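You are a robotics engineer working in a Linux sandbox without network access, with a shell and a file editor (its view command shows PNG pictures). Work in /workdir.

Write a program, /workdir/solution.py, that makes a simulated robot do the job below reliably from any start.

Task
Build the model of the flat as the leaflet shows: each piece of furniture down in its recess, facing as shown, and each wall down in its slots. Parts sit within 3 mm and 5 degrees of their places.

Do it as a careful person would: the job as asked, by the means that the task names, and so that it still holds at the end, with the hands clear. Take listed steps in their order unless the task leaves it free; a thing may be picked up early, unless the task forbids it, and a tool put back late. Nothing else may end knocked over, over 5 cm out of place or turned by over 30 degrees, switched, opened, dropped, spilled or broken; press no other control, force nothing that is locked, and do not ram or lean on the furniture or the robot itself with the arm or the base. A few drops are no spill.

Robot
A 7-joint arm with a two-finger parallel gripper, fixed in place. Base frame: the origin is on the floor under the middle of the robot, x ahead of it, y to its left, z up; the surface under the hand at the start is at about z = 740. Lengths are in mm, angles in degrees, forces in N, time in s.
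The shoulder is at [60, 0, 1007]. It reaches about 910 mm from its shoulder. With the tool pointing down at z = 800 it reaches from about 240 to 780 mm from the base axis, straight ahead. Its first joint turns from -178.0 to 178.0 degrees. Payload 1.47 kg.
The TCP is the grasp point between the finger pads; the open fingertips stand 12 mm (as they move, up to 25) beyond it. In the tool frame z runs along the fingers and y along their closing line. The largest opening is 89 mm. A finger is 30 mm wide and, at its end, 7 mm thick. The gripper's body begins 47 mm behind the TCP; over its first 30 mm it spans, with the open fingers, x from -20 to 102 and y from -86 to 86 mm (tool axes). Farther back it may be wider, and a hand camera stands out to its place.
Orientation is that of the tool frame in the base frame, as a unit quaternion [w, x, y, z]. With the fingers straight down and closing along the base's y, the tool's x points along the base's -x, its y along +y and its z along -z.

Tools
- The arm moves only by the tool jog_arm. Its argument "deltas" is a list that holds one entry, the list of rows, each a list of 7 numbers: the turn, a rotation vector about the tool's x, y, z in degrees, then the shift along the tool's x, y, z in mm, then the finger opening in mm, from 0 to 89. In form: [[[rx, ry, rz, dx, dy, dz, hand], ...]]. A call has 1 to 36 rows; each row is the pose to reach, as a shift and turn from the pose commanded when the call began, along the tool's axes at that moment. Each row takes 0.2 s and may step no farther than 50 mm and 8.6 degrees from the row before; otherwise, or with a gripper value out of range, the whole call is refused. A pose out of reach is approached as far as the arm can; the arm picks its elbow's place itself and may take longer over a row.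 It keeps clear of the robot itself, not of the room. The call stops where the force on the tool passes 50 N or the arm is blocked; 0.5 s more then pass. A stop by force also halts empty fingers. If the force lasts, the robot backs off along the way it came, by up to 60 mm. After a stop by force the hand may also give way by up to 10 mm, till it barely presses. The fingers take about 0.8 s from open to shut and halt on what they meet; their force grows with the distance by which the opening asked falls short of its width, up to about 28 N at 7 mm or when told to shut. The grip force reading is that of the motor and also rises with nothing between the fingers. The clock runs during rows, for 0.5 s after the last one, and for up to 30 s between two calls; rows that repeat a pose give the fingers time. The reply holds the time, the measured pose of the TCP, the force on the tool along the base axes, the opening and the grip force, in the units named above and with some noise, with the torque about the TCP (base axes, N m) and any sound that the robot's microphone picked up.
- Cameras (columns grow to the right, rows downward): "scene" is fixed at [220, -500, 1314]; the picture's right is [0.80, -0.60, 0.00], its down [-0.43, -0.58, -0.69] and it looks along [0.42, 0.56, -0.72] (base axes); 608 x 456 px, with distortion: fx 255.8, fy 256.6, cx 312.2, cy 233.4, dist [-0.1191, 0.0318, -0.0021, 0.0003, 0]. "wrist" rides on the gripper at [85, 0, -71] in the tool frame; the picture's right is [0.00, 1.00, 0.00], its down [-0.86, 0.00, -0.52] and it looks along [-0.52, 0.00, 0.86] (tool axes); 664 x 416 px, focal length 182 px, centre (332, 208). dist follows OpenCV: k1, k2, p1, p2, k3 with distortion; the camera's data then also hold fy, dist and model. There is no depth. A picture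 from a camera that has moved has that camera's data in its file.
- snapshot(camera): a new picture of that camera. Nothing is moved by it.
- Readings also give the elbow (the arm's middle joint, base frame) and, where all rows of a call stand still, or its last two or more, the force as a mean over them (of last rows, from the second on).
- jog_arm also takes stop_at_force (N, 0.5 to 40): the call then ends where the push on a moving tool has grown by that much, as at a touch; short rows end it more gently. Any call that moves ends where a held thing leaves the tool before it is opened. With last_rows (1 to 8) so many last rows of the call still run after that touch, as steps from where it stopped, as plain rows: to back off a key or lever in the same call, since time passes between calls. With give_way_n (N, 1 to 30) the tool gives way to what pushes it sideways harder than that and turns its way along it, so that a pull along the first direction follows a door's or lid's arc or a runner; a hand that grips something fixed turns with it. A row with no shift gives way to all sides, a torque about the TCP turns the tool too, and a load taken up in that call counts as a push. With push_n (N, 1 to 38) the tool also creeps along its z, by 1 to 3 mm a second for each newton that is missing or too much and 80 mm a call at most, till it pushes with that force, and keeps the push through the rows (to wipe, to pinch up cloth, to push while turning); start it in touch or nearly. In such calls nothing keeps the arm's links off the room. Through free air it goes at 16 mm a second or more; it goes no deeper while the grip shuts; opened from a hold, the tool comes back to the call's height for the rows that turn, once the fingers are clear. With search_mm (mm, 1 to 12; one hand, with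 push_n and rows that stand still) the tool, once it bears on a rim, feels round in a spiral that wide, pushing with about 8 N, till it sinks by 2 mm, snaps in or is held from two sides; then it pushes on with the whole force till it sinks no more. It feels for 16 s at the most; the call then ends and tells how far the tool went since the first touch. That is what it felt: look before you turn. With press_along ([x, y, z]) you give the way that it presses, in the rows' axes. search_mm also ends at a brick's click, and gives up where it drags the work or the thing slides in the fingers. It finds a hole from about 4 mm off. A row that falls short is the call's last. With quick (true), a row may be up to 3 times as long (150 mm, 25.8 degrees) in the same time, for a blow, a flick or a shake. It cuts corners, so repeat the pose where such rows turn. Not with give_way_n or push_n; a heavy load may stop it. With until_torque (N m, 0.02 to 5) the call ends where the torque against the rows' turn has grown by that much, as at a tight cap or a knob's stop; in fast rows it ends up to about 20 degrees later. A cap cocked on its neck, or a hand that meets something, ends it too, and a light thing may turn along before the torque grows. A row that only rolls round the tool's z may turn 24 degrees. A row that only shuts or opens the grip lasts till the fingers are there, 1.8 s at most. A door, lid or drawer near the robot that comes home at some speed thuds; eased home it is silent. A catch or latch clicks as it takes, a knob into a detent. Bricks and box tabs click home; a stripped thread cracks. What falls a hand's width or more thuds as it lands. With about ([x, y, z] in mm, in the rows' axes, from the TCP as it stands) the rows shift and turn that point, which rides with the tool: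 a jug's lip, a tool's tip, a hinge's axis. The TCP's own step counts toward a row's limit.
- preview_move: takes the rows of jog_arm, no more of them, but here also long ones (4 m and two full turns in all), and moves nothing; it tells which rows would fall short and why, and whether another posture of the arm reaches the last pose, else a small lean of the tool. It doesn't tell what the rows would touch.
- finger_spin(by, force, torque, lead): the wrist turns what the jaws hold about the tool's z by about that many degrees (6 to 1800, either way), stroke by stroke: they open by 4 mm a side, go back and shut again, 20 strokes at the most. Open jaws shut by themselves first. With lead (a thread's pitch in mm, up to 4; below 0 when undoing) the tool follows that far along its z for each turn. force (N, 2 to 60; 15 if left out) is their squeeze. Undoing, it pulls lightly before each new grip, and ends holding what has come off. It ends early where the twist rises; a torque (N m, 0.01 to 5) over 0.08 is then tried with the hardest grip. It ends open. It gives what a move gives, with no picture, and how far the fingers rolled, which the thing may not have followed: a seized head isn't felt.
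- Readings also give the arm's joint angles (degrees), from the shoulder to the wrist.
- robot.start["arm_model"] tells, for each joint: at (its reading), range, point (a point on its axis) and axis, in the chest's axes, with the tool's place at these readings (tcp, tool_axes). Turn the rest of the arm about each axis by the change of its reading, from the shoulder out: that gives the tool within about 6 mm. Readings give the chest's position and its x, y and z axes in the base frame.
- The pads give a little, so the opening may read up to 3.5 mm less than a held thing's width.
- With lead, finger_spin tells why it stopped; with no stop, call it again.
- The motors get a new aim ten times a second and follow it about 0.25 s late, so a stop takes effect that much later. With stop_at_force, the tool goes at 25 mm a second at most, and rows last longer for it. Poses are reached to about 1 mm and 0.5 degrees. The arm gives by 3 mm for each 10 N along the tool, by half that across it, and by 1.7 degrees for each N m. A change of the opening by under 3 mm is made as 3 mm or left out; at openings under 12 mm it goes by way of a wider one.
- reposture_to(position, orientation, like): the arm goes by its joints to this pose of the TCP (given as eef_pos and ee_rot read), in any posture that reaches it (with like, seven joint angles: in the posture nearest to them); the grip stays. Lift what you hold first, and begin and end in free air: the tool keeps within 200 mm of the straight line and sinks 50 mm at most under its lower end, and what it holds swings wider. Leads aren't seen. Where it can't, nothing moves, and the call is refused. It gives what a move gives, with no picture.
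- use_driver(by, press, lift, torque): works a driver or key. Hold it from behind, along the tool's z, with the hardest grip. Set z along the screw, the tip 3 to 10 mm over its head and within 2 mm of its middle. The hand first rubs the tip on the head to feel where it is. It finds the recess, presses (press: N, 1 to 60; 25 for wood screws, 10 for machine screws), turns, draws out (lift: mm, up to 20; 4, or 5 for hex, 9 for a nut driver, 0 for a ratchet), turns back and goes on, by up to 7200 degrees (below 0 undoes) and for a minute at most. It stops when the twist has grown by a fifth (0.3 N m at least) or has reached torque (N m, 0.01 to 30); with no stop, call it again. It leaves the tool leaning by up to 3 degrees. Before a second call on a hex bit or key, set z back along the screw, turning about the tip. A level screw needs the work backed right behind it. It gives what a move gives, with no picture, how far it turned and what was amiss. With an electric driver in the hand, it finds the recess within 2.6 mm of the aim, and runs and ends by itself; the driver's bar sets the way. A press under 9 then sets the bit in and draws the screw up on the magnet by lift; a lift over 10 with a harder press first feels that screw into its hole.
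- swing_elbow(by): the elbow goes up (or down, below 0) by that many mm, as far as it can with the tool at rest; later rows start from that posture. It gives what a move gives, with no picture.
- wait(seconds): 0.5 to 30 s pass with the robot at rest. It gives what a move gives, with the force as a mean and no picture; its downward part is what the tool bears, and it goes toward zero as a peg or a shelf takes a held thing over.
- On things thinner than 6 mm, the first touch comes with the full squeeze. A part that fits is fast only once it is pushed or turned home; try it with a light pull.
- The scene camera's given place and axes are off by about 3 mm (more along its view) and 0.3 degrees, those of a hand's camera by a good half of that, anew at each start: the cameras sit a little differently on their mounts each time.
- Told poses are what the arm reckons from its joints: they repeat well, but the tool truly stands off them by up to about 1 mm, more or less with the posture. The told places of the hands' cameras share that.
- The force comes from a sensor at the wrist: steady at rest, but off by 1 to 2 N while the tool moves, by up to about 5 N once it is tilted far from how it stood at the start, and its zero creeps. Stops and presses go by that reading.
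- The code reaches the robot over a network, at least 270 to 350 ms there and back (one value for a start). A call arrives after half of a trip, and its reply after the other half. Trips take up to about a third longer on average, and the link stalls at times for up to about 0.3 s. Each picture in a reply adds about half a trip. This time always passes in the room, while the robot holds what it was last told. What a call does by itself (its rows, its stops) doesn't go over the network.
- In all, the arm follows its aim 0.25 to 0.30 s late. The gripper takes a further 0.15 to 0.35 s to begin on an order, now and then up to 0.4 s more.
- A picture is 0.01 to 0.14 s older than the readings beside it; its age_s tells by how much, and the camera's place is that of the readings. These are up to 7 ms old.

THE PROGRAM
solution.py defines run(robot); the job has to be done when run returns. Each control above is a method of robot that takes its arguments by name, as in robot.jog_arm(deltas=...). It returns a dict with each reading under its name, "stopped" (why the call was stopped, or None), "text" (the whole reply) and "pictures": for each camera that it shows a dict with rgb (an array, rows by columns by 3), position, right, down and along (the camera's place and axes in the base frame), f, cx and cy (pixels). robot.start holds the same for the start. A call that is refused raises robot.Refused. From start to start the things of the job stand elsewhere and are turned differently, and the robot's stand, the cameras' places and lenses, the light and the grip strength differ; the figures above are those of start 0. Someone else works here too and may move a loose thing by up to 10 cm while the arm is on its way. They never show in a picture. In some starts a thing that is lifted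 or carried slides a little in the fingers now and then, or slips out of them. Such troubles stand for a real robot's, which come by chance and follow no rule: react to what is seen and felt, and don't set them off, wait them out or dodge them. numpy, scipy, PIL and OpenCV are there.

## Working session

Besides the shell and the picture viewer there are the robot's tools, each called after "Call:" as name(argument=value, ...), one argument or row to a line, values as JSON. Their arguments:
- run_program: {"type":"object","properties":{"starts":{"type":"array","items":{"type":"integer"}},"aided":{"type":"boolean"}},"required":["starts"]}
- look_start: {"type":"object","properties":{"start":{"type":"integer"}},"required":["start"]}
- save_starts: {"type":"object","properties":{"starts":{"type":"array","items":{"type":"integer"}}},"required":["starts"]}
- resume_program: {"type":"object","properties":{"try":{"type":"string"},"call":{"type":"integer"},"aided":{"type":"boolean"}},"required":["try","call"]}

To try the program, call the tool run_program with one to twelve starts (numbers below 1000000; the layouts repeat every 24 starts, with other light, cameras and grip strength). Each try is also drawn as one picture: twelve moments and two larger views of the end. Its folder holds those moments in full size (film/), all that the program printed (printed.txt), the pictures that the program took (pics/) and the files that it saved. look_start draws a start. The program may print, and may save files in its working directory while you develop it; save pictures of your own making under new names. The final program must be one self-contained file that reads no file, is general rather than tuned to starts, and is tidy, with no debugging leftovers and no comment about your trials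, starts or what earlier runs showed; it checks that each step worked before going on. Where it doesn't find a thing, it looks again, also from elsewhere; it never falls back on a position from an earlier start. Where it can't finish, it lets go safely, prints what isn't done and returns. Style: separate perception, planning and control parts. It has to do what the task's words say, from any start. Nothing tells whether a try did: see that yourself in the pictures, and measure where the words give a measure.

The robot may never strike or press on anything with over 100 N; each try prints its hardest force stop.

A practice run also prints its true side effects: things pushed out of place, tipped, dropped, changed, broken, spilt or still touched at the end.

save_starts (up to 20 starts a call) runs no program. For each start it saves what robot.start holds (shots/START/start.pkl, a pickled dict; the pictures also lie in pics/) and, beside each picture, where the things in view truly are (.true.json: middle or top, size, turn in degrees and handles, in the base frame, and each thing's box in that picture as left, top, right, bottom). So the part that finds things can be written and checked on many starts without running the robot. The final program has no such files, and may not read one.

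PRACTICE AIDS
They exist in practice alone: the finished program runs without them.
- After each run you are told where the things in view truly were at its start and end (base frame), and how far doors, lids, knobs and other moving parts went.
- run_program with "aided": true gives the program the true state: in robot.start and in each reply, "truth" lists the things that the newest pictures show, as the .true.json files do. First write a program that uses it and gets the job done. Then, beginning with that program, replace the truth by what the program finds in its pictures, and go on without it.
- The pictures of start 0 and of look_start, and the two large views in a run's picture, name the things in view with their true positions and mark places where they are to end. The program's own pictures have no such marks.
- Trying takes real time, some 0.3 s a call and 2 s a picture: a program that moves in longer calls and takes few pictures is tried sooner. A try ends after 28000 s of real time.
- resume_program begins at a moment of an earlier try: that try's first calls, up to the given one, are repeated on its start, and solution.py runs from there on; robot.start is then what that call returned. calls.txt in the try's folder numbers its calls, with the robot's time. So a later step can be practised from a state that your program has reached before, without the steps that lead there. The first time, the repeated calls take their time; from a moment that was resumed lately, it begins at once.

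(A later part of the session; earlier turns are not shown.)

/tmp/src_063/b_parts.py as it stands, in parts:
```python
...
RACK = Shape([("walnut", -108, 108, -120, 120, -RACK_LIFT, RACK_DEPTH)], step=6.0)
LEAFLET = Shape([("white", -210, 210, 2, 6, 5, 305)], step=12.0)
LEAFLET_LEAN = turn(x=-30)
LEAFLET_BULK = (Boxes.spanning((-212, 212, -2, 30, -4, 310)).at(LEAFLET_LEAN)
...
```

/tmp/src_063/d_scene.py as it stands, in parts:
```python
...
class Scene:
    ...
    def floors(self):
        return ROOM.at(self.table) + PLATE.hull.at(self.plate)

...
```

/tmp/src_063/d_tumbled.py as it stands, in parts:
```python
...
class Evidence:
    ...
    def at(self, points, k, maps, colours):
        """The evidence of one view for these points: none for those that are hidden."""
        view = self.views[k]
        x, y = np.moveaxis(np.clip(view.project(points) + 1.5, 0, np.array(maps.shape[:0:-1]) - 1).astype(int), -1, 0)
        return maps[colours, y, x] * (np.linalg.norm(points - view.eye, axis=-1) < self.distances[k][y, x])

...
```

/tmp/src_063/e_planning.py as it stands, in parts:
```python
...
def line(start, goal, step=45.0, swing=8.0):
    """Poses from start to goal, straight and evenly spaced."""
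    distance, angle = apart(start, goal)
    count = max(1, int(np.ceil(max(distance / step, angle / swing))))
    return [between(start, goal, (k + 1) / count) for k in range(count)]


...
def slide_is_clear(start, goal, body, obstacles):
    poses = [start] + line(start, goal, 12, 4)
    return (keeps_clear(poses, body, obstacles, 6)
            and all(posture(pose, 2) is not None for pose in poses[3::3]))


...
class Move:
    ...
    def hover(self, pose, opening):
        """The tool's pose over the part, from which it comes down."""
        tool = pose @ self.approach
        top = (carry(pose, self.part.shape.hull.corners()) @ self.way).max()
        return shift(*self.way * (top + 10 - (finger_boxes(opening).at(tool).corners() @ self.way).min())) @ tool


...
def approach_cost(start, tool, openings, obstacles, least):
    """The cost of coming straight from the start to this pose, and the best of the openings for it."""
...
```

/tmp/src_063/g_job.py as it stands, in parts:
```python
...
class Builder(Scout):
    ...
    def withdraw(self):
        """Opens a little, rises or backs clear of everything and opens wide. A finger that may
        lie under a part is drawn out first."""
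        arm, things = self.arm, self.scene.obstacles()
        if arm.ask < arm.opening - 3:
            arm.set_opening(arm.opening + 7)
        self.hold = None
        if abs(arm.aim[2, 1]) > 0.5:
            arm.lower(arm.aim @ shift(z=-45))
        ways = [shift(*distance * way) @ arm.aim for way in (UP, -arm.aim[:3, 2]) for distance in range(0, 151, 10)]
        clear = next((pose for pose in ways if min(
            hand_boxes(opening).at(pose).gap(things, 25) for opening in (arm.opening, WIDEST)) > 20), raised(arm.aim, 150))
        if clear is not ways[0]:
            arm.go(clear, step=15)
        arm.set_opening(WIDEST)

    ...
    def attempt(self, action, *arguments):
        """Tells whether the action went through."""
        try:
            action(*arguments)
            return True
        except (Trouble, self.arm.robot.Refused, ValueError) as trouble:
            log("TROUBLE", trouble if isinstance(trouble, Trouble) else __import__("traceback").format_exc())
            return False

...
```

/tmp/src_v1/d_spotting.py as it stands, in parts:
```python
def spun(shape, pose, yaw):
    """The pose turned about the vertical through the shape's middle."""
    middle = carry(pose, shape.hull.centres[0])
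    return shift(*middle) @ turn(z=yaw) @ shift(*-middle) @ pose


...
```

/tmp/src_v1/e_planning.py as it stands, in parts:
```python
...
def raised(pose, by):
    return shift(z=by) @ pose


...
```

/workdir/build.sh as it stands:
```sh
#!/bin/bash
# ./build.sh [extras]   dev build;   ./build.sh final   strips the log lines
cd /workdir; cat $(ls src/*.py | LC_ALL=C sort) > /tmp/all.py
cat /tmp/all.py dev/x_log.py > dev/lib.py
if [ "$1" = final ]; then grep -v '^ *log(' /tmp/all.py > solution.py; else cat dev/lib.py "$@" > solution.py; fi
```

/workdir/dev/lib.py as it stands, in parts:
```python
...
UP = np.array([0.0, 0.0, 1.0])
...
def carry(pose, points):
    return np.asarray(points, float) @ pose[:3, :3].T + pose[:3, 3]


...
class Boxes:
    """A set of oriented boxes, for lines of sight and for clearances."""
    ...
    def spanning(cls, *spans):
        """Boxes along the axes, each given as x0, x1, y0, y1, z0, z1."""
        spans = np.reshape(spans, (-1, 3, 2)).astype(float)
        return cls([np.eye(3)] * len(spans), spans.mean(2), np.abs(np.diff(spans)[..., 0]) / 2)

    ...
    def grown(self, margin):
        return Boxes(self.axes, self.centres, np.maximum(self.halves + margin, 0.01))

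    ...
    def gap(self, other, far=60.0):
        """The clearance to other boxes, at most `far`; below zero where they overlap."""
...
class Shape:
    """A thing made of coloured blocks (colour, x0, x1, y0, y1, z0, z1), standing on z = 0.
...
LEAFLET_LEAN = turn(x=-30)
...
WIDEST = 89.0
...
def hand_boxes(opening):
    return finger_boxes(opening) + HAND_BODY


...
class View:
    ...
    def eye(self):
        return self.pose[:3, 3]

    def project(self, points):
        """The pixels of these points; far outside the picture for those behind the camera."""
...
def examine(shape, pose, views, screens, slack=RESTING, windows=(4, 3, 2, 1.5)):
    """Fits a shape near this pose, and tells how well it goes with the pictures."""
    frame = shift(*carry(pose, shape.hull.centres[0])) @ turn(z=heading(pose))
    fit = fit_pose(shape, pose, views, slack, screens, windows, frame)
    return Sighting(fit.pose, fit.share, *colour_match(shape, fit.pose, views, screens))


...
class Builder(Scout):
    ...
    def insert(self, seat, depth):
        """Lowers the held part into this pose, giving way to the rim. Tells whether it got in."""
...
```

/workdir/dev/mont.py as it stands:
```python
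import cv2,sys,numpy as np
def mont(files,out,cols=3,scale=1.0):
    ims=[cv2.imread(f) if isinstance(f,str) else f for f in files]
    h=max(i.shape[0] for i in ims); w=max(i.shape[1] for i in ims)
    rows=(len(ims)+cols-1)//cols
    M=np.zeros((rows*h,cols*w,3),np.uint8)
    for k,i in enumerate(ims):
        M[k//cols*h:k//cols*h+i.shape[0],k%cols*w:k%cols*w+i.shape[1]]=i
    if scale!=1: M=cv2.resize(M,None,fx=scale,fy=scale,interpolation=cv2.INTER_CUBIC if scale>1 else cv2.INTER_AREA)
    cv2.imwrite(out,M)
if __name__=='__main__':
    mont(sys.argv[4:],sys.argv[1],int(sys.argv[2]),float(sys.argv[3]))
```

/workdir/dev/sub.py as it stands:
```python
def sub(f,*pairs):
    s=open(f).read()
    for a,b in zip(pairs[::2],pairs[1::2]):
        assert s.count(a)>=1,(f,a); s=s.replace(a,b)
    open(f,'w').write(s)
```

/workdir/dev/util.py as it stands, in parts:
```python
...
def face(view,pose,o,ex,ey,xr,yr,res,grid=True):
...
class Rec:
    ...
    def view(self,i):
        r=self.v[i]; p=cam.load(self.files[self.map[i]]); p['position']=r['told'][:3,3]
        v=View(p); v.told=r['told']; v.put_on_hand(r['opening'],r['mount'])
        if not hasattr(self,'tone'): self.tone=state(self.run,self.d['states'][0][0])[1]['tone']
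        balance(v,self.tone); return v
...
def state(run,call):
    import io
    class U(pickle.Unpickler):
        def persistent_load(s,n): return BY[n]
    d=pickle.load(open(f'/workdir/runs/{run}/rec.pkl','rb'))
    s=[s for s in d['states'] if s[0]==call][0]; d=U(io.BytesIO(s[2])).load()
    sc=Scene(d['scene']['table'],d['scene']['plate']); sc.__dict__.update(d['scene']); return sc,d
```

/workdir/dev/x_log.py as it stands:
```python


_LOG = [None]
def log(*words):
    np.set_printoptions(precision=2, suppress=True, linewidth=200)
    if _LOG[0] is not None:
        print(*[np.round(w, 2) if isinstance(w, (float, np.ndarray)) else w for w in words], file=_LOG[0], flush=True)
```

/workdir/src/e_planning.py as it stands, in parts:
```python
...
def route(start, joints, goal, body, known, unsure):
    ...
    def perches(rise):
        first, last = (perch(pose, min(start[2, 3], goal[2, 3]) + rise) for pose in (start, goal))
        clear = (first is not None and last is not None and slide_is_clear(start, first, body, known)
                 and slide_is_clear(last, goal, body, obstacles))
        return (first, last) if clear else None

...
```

```bash
cd /workdir && cat > /tmp/v.py <<'EOF'
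import sys; sys.path.insert(0,'/workdir/dev')
from util import *
best=[]
for run in ['063_start93','063_start96','063_start100']:
    R=Rec(run); sc,_=state(run,R.d['states'][0][0]); L=sc.leaflet@LEAFLET_LEAN
    C=carry(L,[[-210,2,5],[210,2,5],[210,2,305],[-210,2,305]])
    for i in range(0,min(60,len(R.v))):
        v=R.view(i); u=v.project(C)
        if (u>0).all() and (u<[664,416]).all(): best.append((cv2.contourArea(u.astype('f4')),run,i,v,L))
best.sort(key=lambda b:-b[0]); print([(round(b[0]),b[1],b[2]) for b in best[:3]])
_,_,_,v,L=best[0]
cv2.imwrite('/tmp/a.png',face(v,L,(0,2,0),(1,0,0),(0,0,1),(-215,215),(0,310),0.4,False))
EOF
python /tmp/v.py; ls /workdir/*.png /tmp/*leaf* 2>/dev/null
```

```text
[]Traceback (most recent call last):
  File "/tmp/v.py", line 11, in <module>
    _,_,_,v,L=best[0]
              ~~~~^^^
IndexError: list index out of range
```

View /tmp/a.png

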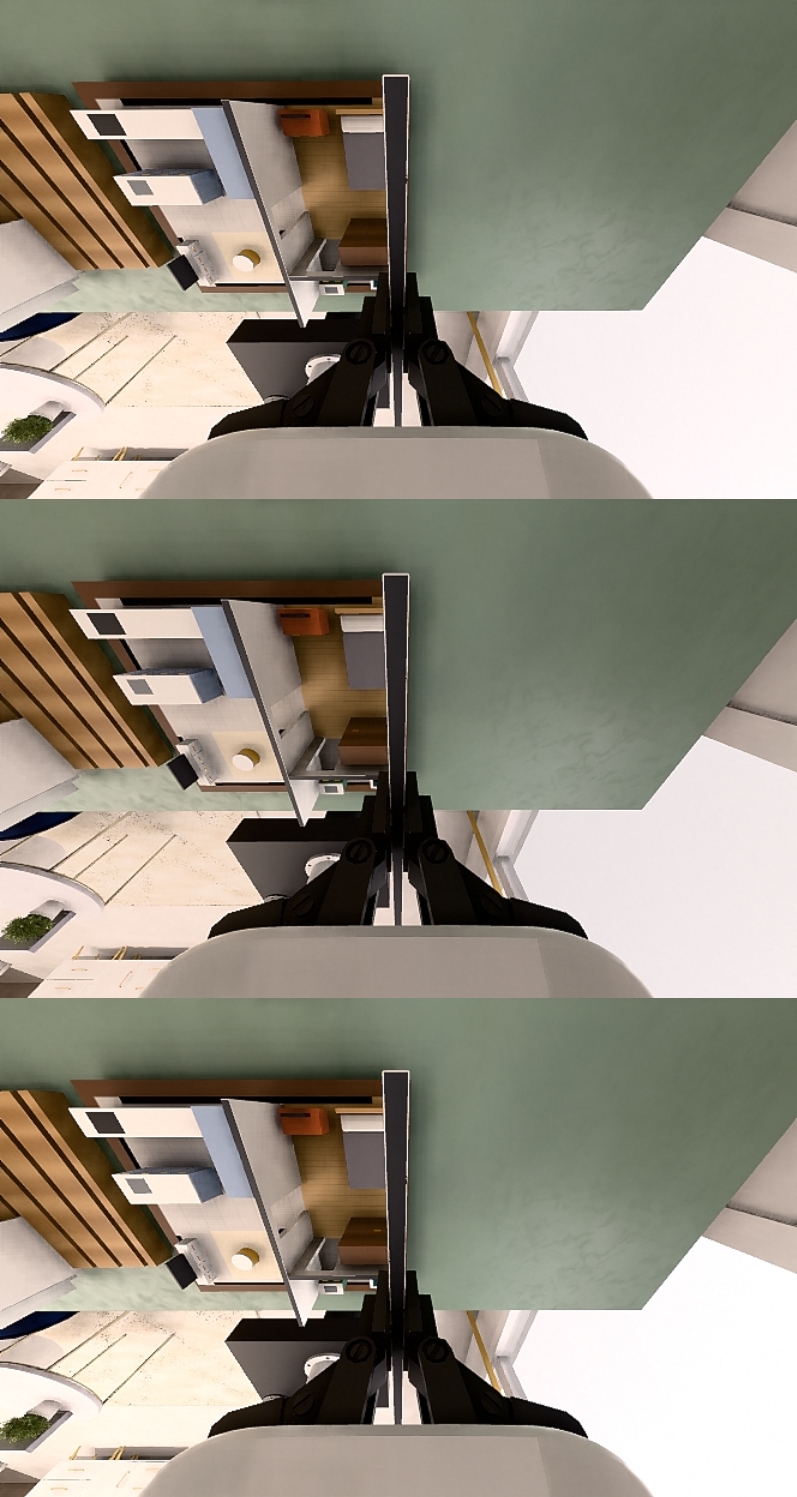

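```bash
cd /workdir && ls runs | head -8; ls runs/00[12]_*/pics | head -40 | tr '\n' ' '; cat > /tmp/v.py <<'EOF'
import sys; sys.path.insert(0,'/workdir/dev')
from util import *
best=[]
for run in ['063_start93','063_start96','063_start100','063_start95']:
    R=Rec(run); sc,_=state(run,R.d['states'][0][0]); L=sc.leaflet@LEAFLET_LEAN
    G=carry(L,[[x,2,z] for x in range(-200,201,50) for z in range(15,300,40)])
    for i in range(0,len(R.v)):
        v=R.view(i); u=v.project(G); ok=(u>0).all(1)&(u<[664,330]).all(1)
        if ok.mean()>.6: best.append((ok.mean()**2*cv2.contourArea(cv2.convexHull(u[ok].astype('f4'))),run,i,v,L,ok.mean()))
best.sort(key=lambda b:-b[0]); print([(round(b[0]),b[1],b[2],b[5]) for b in best[:3]])
_,_,_,v,L,_=best[0]
cv2.imwrite('/tmp/b.png',face(v,L,(0,2,0),(1,0,0),(0,0,1),(-215,215),(0,310),0.45,False))
EOF
python /tmp/v.py
```

```text
002_start1
004_start0
005_start0
006_start0
007_start0
008_start0
009_start0
010_start0
000_scene.json 000_scene.png 000_wrist.json 000_wrist.png [(36455, '063_start100', 140, np.float64(0.7638888888888888)), (30059, '063_start95', 96, np.float64(0.8055555555555556)), (29780, '063_start95', 141, np.float64(0.8055555555555556))]
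```

View /tmp/b.png

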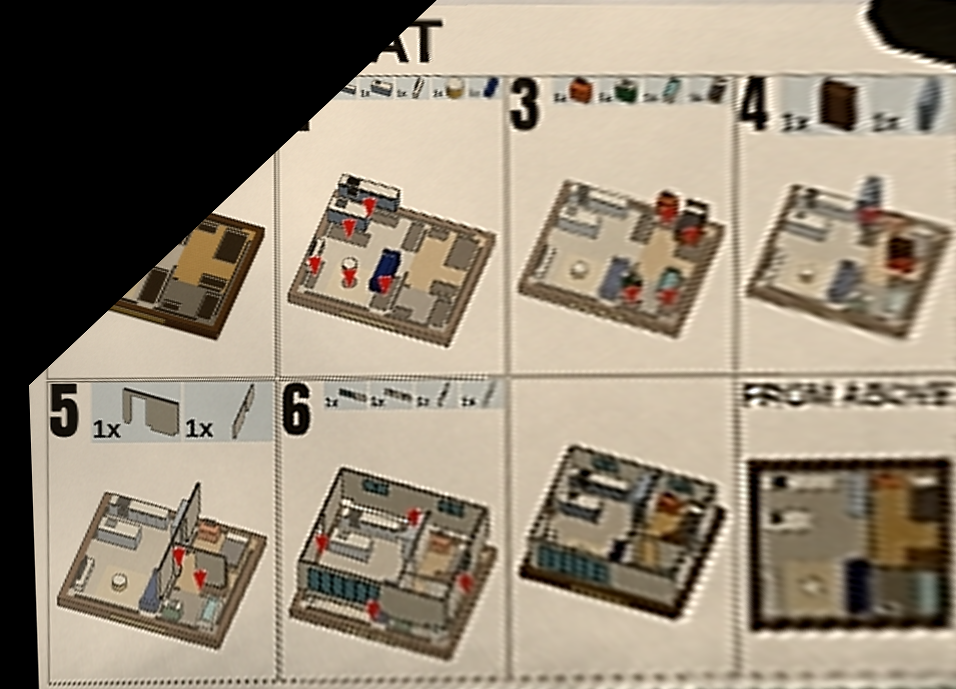

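```bash
cd /workdir && grep -v '^ *log(' src/*.py | awk -F: '{f=$1; sub(/^[^:]*:/,""); if (length($0)>120) print f": "$0}'; grep -n "layer" -B3 -A8 src/d_tumbled.py | head -50; grep -ln "LEAFLET\b" dev/*.py src/*.py | tr '\n' ' '
```

```text
src/d_scene.py: ROBOT_BODY = Boxes.spanning((-10, 130, -70, 70, 0, 1070), (-140, 175, -140, 220, 0, 740), (-135, -75, 135, 195, 0, 1500))
src/d_spotting.py:     return next((fit.pose for fit in fits if fit.count > 150 and fit.share > max(0.55, known.share + 0.15)), scene.plate)
src/d_tumbled.py:     return np.array([spread_out(np.nanmedian(tones, axis=0), np.ones((5, 5))) for spread_out in (cv2.erode, cv2.dilate)])
src/d_tumbled.py:         yaws, tilts = random.uniform(0, 360, (many, 1)) * UP, random.normal(0, 22, (many, 3)) * (random.random((many, 1)) < 0.6)
src/d_tumbled.py:         axes = (Rotation.from_rotvec(tilts, degrees=True) * Rotation.from_rotvec(yaws, degrees=True)).as_matrix() @ way[:3, :3]
src/e_planning.py:     across = across * [1, 1, 0] if part.is_round and abs(across[2]) < 0.7 else np.eye(3)[np.abs(across).argmax()] * across
src/e_planning.py:         cost, opening = approach_cost(move.hover(pose, move.width), tool, openings, things + floors.grown([0, 0, -6]), 2)
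src/f_control.py:         path = stops[:1] * 3 + [pose for leg in legs for pose in line(*leg, 6 * pace, min(8, 2 * pace))] + stops[-1:] * 2
src/g_job.py:             same, other = (examine(part.shape, spun(part.shape, sighting.pose, yaw), views, screens) for yaw in (0, 180))
src/g_job.py:             hand_boxes(opening).at(pose).gap(things, 25) for opening in (arm.opening, WIDEST)) > 20), raised(arm.aim, 150))
87-        """The points in an area round which the views agree best that the part is there."""
88-        cell = 5
89-        x, y = np.meshgrid(np.arange(*area[:2], cell), np.arange(*area[2:], cell))
90:        layers = [carry(self.scene.table, np.dstack([x, y, 0 * x + z])) for z in range(-25, 90, cell)]
91:        pictures, votes = [maps.max(0, keepdims=True) for maps in self.maps], np.zeros((len(layers), *x.shape))
92:        for layer, points in zip(votes, layers):
93-            each = np.array([self.at(points, k, picture, 0) for k, picture in enumerate(pictures)])
94:            layer += np.maximum(0, (each + 2 * np.minimum(each, 0)).sum(0) / (1 + np.abs(each).sum(0)))
95-        votes, size = ndimage.gaussian_filter(votes, 8 / cell, mode="constant"), int(self.shape.size.max() / cell)
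96-        peaks = np.argwhere((votes == ndimage.maximum_filter(votes, (50, 2 * size, 2 * size))) & (votes > 0.08))
97-        peaks = sorted(peaks, key=lambda peak: -votes[tuple(peak)])[:count]
98:        log("   places", [(round(votes[z, y, x], 2), *np.round(layers[z][y, x]).tolist()) for z, y, x in peaks])
99:        return [layers[z][y, x] for z, y, x in peaks]
100-
101-    def clearances(self, points):
102-        """How far each of these points is over the things that are known to be there."""
103-        local = carry(inverse(self.scene.table), points)
104-        return local[..., 2] - read_pixels(self.relief, (local[..., :2] - WHOLE_TABLE[::2]) / 2)
105-
106-    def score(self, axes, middles):
107-        """The mean evidence on the part's faces, for many poses at once."""
dev/lib.py dev/t8.py dev/t9.py src/b_parts.py 
```

```bash
cd /workdir && python - <<'EOF'
import sys; sys.path.insert(0,'dev')
from sub import sub
sub('src/b_parts.py','LEAFLET = Shape([("white", -210, 210, 2, 6, 5, 305)], step=12.0)\n','')
sub('src/d_scene.py','''ROBOT_BODY = Boxes.spanning((-10, 130, -70, 70, 0, 1070), (-140, 175, -140, 220, 0, 740), (-135, -75, 135, 195, 0, 1500))''',
'''# The robot's column, its stand and the pole on the stand, in the base frame.
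ROBOT_BODY = Boxes.spanning((-10, 130, -70, 70, 0, 1070), (-140, 175, -140, 220, 0, 740),
                            (-135, -75, 135, 195, 0, 1500))''')
sub('src/d_spotting.py','''    return next((fit.pose for fit in fits if fit.count > 150 and fit.share > max(0.55, known.share + 0.15)), scene.plate)''',
'''    better = (fit.pose for fit in fits if fit.count > 150 and fit.share > max(0.55, known.share + 0.15))
    return next(better, scene.plate)''')
sub('src/d_tumbled.py','''    return np.array([spread_out(np.nanmedian(tones, axis=0), np.ones((5, 5))) for spread_out in (cv2.erode, cv2.dilate)])''',
'''    usual = np.nanmedian(tones, axis=0)
    return np.array([spread_out(usual, np.ones((5, 5))) for spread_out in (cv2.erode, cv2.dilate)])''',
'''        yaws, tilts = random.uniform(0, 360, (many, 1)) * UP, random.normal(0, 22, (many, 3)) * (random.random((many, 1)) < 0.6)
        axes = (Rotation.from_rotvec(tilts, degrees=True) * Rotation.from_rotvec(yaws, degrees=True)).as_matrix() @ way[:3, :3]
''','''        yaws = random.uniform(0, 360, (many, 1)) * UP
        tilts = random.normal(0, 22, (many, 3)) * (random.random((many, 1)) < 0.6)
        turns = Rotation.from_rotvec(tilts, degrees=True) * Rotation.from_rotvec(yaws, degrees=True)
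        axes = turns.as_matrix() @ way[:3, :3]
''')
sub('src/e_planning.py','''    across = across * [1, 1, 0] if part.is_round and abs(across[2]) < 0.7 else np.eye(3)[np.abs(across).argmax()] * across
''','''    by_the_side = part.is_round and abs(across[2]) < 0.7
    across = across * ([1, 1, 0] if by_the_side else np.eye(3)[np.abs(across).argmax()])
''',
'''        cost, opening = approach_cost(move.hover(pose, move.width), tool, openings, things + floors.grown([0, 0, -6]), 2)
''','''        cost, opening = approach_cost(move.hover(pose, move.width), tool, openings,
                                      things + floors.grown([0, 0, -6]), 2)
''',
'''        clear = (first is not None and last is not None and slide_is_clear(start, first, body, known)
                 and slide_is_clear(last, goal, body, obstacles))
''','''        first = start if first is None else first
        clear = (last is not None and slide_is_clear(start, first, body, known)
                 and slide_is_clear(last, goal, body, obstacles))
''')
sub('src/f_control.py','''        path = stops[:1] * 3 + [pose for leg in legs for pose in line(*leg, 6 * pace, min(8, 2 * pace))] + stops[-1:] * 2
''','''        way = [pose for leg in legs for pose in line(*leg, 6 * pace, min(8, 2 * pace))]
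        path = stops[:1] * 3 + way + stops[-1:] * 2
''')
sub('src/g_job.py','''            same, other = (examine(part.shape, spun(part.shape, sighting.pose, yaw), views, screens) for yaw in (0, 180))
''','''            same, other = (examine(part.shape, spun(part.shape, sighting.pose, yaw), views, screens)
                           for yaw in (0, 180))
''',
'''        clear = next((pose for pose in ways if min(
            hand_boxes(opening).at(pose).gap(things, 25) for opening in (arm.opening, WIDEST)) > 20), raised(arm.aim, 150))
''','''        hand = hand_boxes(arm.opening) + hand_boxes(WIDEST)
        clear = next((pose for pose in ways if hand.at(pose).gap(things, 25) > 20), raised(arm.aim, 150))
''',
'''        except (Trouble, self.arm.robot.Refused, ValueError) as trouble:
''','''        except (Trouble, self.arm.robot.Refused, ValueError, LookupError) as trouble:
            print(f"Setback: {trouble}")
''')
EOF
./build.sh final && python dev/lint.py && grep -n "turns" src/d_tumbled.py && cat src/d_spotting.py | grep -v '^ *log(' | sed -n 1,185p
```

```text
unused in places {'layer'}
undefined {'trouble'}
long [] lines 2752
121:        turns = Rotation.from_rotvec(tilts, degrees=True) * Rotation.from_rotvec(yaws, degrees=True)
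122:        axes = turns.as_matrix() @ way[:3, :3]


# ======================================================================================
# Perception: the parts, loose, held and seated
# ======================================================================================

def examine_both_ways(shape, pose, views, screens):
    return max((examine(shape, spun(shape, pose, yaw), views, screens) for yaw in (0, 180)),
               key=lambda sighting: sighting.score)


def spot(parts, views, scene, area):
    """Adds to the scene those of the parts that stand upright in an area of the table, the surest first."""
    while views:
        screens = scene.screens()
        ground = Ground(views, scene.table, area, screens)
        found = [(examine_both_ways(part.shape, pose, views, screens), part)
                 for part in parts if part not in scene.poses()
                 for pose in search(part.shape, ground, TABLE_TOP, screens, 4)]
        found = sorted([pair for pair in found if pair[0].score > 0.55 and pair[0].pixels > 120],
                       key=lambda pair: -pair[0].score)
        known = len(scene.loose)
        for sighting, part in found:
            if (part not in scene.loose and sighting.score > found[0][0].score - 0.12
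                    and part.shape.hull.at(sighting.pose).gap(scene.parts(), 1) > -2):
                scene.note(part, sighting.pose)
        if len(scene.loose) == known:
            return


def has_gone(part, scene, view):
    """Whether the view shows the part's place, and shows it without the part."""
    pose, screens = scene.loose[part], scene.screens(part)
    match, pixels = colour_match(part.shape, pose, [view], screens)
    return pixels > 250 and match < 0.35 and examine(part.shape, pose, [view], screens, windows=(3, 1.5)).edges < 0.6


def examine_rack(pose, rows, views, scene):
    """How well the rack's own block is seen in this pose, with walls in these of its rows."""
    screens = scene.parts(*scene.in_rack()) + PLATE.hull.at(scene.plate) + boards(rows).grown([6, 6, 0]).at(pose)
    return examine(RACK, pose, views, screens, STANDING)


def boards(rows):
    return Boxes.spanning(*[(-length / 2, length / 2, y - 3, y + 3, 0, 100) for length, y in rows])


def find_rack(views, scene, area, rows):
    """The pose of the rack, from the tops of the walls in those of its rows that are full."""
    tops = Shape([("slate", -length / 2, length / 2, y - 3, y + 3, 99, 100) for length, y in rows], step=3.0)
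    screens = scene.parts(*scene.in_rack()) + PLATE.hull.at(scene.plate)
    ground = Ground(views, scene.table, area, screens)
    poses = [examine(tops, pose, views, screens, STANDING, (6, 4, 3)).pose
             for pose in search(tops, ground, TABLE_TOP + RACK_LIFT, screens, 3)]
    sightings = [examine(tops, slide_to_ends(rows, pose, views, screens), views, screens, STANDING) for pose in poses]
    return max(sightings, key=lambda seen: seen.score + examine_rack(seen.pose, rows, views, scene).score, default=None)


def slide_to_ends(rows, pose, views, screens, reach=40):
    """Shifts walls, each (length, y), lengthwise till their dark tops end as in the pictures."""
    offsets, evidence = np.arange(-reach, reach + 1), 0
    for length, y in rows:
        xs = np.arange(-length / 2 - reach, length / 2 + reach) + 0.5
        points = carry(pose, np.c_[xs, 0 * xs + y, 0 * xs + 100.1])
        dark, weight = 0 * xs, 1e-3
        for view in views:
            tones = read_pixels(view.tones, view.project(points))
            sharp = view.sees(points, screens) * (200 / np.linalg.norm(points - view.eye, axis=1)) ** 4
            dark += sharp * (likeness(tones, "slate") - 0.55)
            weight += sharp
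        evidence += np.convolve(dark / weight, np.ones(int(length)), "valid")
    return pose @ shift(x=offsets[np.argmax(evidence - 0.02 * np.abs(offsets))])


def slide_along(shape, pose, views, screens, reach=30):
    """Shifts a single wall lengthwise to where the views bear it out best."""
    return max((pose @ shift(x=offset) for offset in sorted(range(-reach, reach + 1), key=abs)),
               key=lambda trial: tally(shape, trial, views, screens))


def examine_row(shape, place, views, screens):
    """A sighting of a wall in its row of the rack, where it may lean and may have shifted."""
    sightings = []
    for angle in (0, 3, -3, 6, -6):
        pose = place @ shift(z=RACK_DEPTH / 2) @ turn(x=angle) @ shift(z=-RACK_DEPTH / 2)
        pose = examine(shape, pose, views, screens, (0.01, 0.01, 1, 0.01, 1, 0.01)).pose
        sightings.append(examine(shape, slide_along(shape, pose, views, screens), views, screens, STANDING))
    return max(sightings, key=lambda sighting: sighting.score)


def openings_match(part, pose, views, screens):
    """How well a wall's doors and windows are where the pictures show them."""
    x, z = np.meshgrid(spread(part.shape.low[0] + 3, part.shape.high[0] - 3, 3), spread(30, 86, 4))
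    points = np.c_[x.ravel(), 0 * x.ravel(), z.ravel()]
    colours, total, weight = part.shape.colour_at(points), 0.0, 1e-6
    for view in views:
        eye = carry(inverse(pose), view.eye)
        face = carry(pose, points + [0, 3 * np.sign(eye[1]), 0])
        seen = view.sees(face, screens)
        if seen.any():
            tones = read_pixels(view.tones, view.project(face[seen]))
            white, pane = likeness(tones, "white", True), likeness(tones, "pane", True)
            area = abs(eye[1]) / np.linalg.norm(eye - points[seen], axis=1) ** 3 * 1e5
            total += area @ np.select([colours[seen] == "pane", colours[seen] == ""],
                                      [pane - white, 1 - pane - 2 * white], 0)
            weight += area.sum()
    return total / weight


def sort_walls(walls, rack, rows, views):
    """Which of the walls stands in which row of the rack, and which way round."""
    matches, poses = np.full((len(rows), len(walls)), -9.0), {}
    for (i, (length, y)), (j, part) in itertools.product(enumerate(rows), enumerate(walls)):
        if part.shape.size[0] == length:
            others = boards(rows[:i] + rows[i + 1:]).at(rack)
            ways = [rack @ shift(y=y) @ turn(z=yaw) for yaw in (0, 180)]
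            matches[i, j], poses[i, j] = max(((openings_match(part, pose, views, others), pose) for pose in ways),
                                             key=lambda option: option[0])
    return {walls[j]: inverse(rack) @ poses[i, j] for i, j in zip(*linear_sum_assignment(-matches))}


def handles_show(part, pose, view, screens):
    """How clearly handles stand out on the long face that is turned to the camera, and at
    what height. None where that face isn't seen well."""
    across, height = np.array(part.handles)[:, 0], part.handles[0][1]
    (end, front, top), eye = part.shape.high, carry(inverse(pose), view.eye)
    lowest = min(z for z in (height, top - height) if z > 20) - 4
    xs, zs = spread(2 - end, end - 2, 0.7), np.arange(lowest - 20, height + 4.1, 0.5)
    x, z = np.meshgrid(xs, zs)
    points = carry(pose, np.stack([x, np.full_like(x, np.sign(eye[1]) * (front + 0.7)), z], -1))
    if (abs(eye[1]) - front < 0.3 * np.linalg.norm(eye - height * UP)
            or not view.sees(points[::4, ::4].reshape(-1, 3), screens).all()):
        return None
    face, offsets = read_pixels(np.float32(view.rgb), view.project(points)), np.abs(xs[:, None] - across).min(1)
    contrast = ndimage.uniform_filter1d(face[:, offsets < 4].mean(1) - face[:, offsets > 6].mean(1), 5, axis=0)
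    plain = zs < lowest - 4
    size = np.linalg.norm(contrast - np.median(contrast[plain], axis=0), axis=1)
    best = np.argmax(size * (zs > lowest))
    return size[best] / (1 + size[plain].mean()), zs[best]


def locate_plate(views, scene, held):
    """The plate's exact pose in these views, or None where it isn't about where it was."""
    screens = (scene.parts() + held).grown(1.5) + scene.stands()
    best = Fit(scene.plate)
    for x, y in [(0, 0), (3, 0), (-3, 0), (0, 3), (0, -3), (5, 5), (-5, 5), (5, -5), (-5, -5)]:
        fit = fit_pose(PLATE, scene.plate @ shift(x, y), views, [0.4, 0.4, 1, 3, 3, 1], screens, (4, 3, 2, 1.5))
        if fit.share > best.share + 0.05:
            best = fit
        if best.share > 0.85 or fit.count < 60:
            break
    if best.count < 60 and (best.count < 40 or best.share < 0.8):
        return scene.plate
    return best.pose if best.share > (0.5 if apart(best.pose, scene.plate)[0] < 1.5 else 0.6) else None


def find_moved_plate(views, scene):
    """The plate's pose by its rim, with what is seated on it, unless the known one fits about as well."""
    def fit_at(plate):
        screens = replace(scene, plate=plate).parts().grown(3) + scene.stands()
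        return fit_pose(PLATE, plate, views, [0.01, 0.01, 3, 8, 8, 0.01], screens, (8, 6, 4, 2))

    x, y, _ = carry(inverse(scene.table), scene.plate[:3, 3])
    ground = Ground(views, scene.table, (x - 330, x + 330, y - 330, y + 330), scene.stands())
    rims = [raised(rim, PLATE_SIZE[2]) for rim in search(PLATE_RIM, ground, TABLE_TOP, Boxes(), 1)]
    known = fit_at(scene.plate)
    fits = [fit_at(rim @ turn(z=180 * (rim[:3, 0] @ scene.plate[:3, 0] < 0))) for rim in rims]
    better = (fit.pose for fit in fits if fit.count > 150 and fit.share > max(0.55, known.share + 0.15))
    return next(better, scene.plate)


def gripped_pose(part, pose, views, screens):
    """The pose of a part that has just been gripped. The views from the way down tell its
    height, and the last one how the pads have shifted it."""
    if part.is_wall:
        return examine(part.shape, pose, views[-1:], screens, (0.01, 0.01, 2, 0.01, 2, 0.01), (3, 2, 1.5)).pose
    pose = examine(part.shape, pose, views, screens, (0.01, 0.01, 1, 2, 2, 1), (3, 2, 1.5)).pose
    return examine(part.shape, pose, views[-1:], screens, (0.01, 0.01, 2, 2, 2, 0.01), (3, 2, 1.5)).pose


def turned_pose(part, guesses, view, screens):
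    """The pose in the hand of a part that was gripped askew, and may have turned in the fingers."""
    sightings = [examine(part.shape, view.tool @ guess, [view], screens, PROPPED) for guess in guesses]
    return inverse(view.tool) @ max(sightings, key=lambda sighting: sighting.score).pose
```

```bash
cd /workdir && ./build.sh final && python dev/lint.py; wc -l solution.py; python -c "import ast;ast.parse(open('solution.py').read());print('ok')"; grep -n "log(" solution.py | head; cp solution.py /tmp/solution_final_a.py; rm -rf /tmp/src_final_a; cp -r src /tmp/src_final_a
```

```text
unused in places {'layer'}
undefined {'trouble'}
long [] lines 2752
2752 solution.py
ok
695:# A tone is log(red / green), log(blue / green) and log(brightness), counted from the table's.
719:    logs = np.log(light + 0.004)
```

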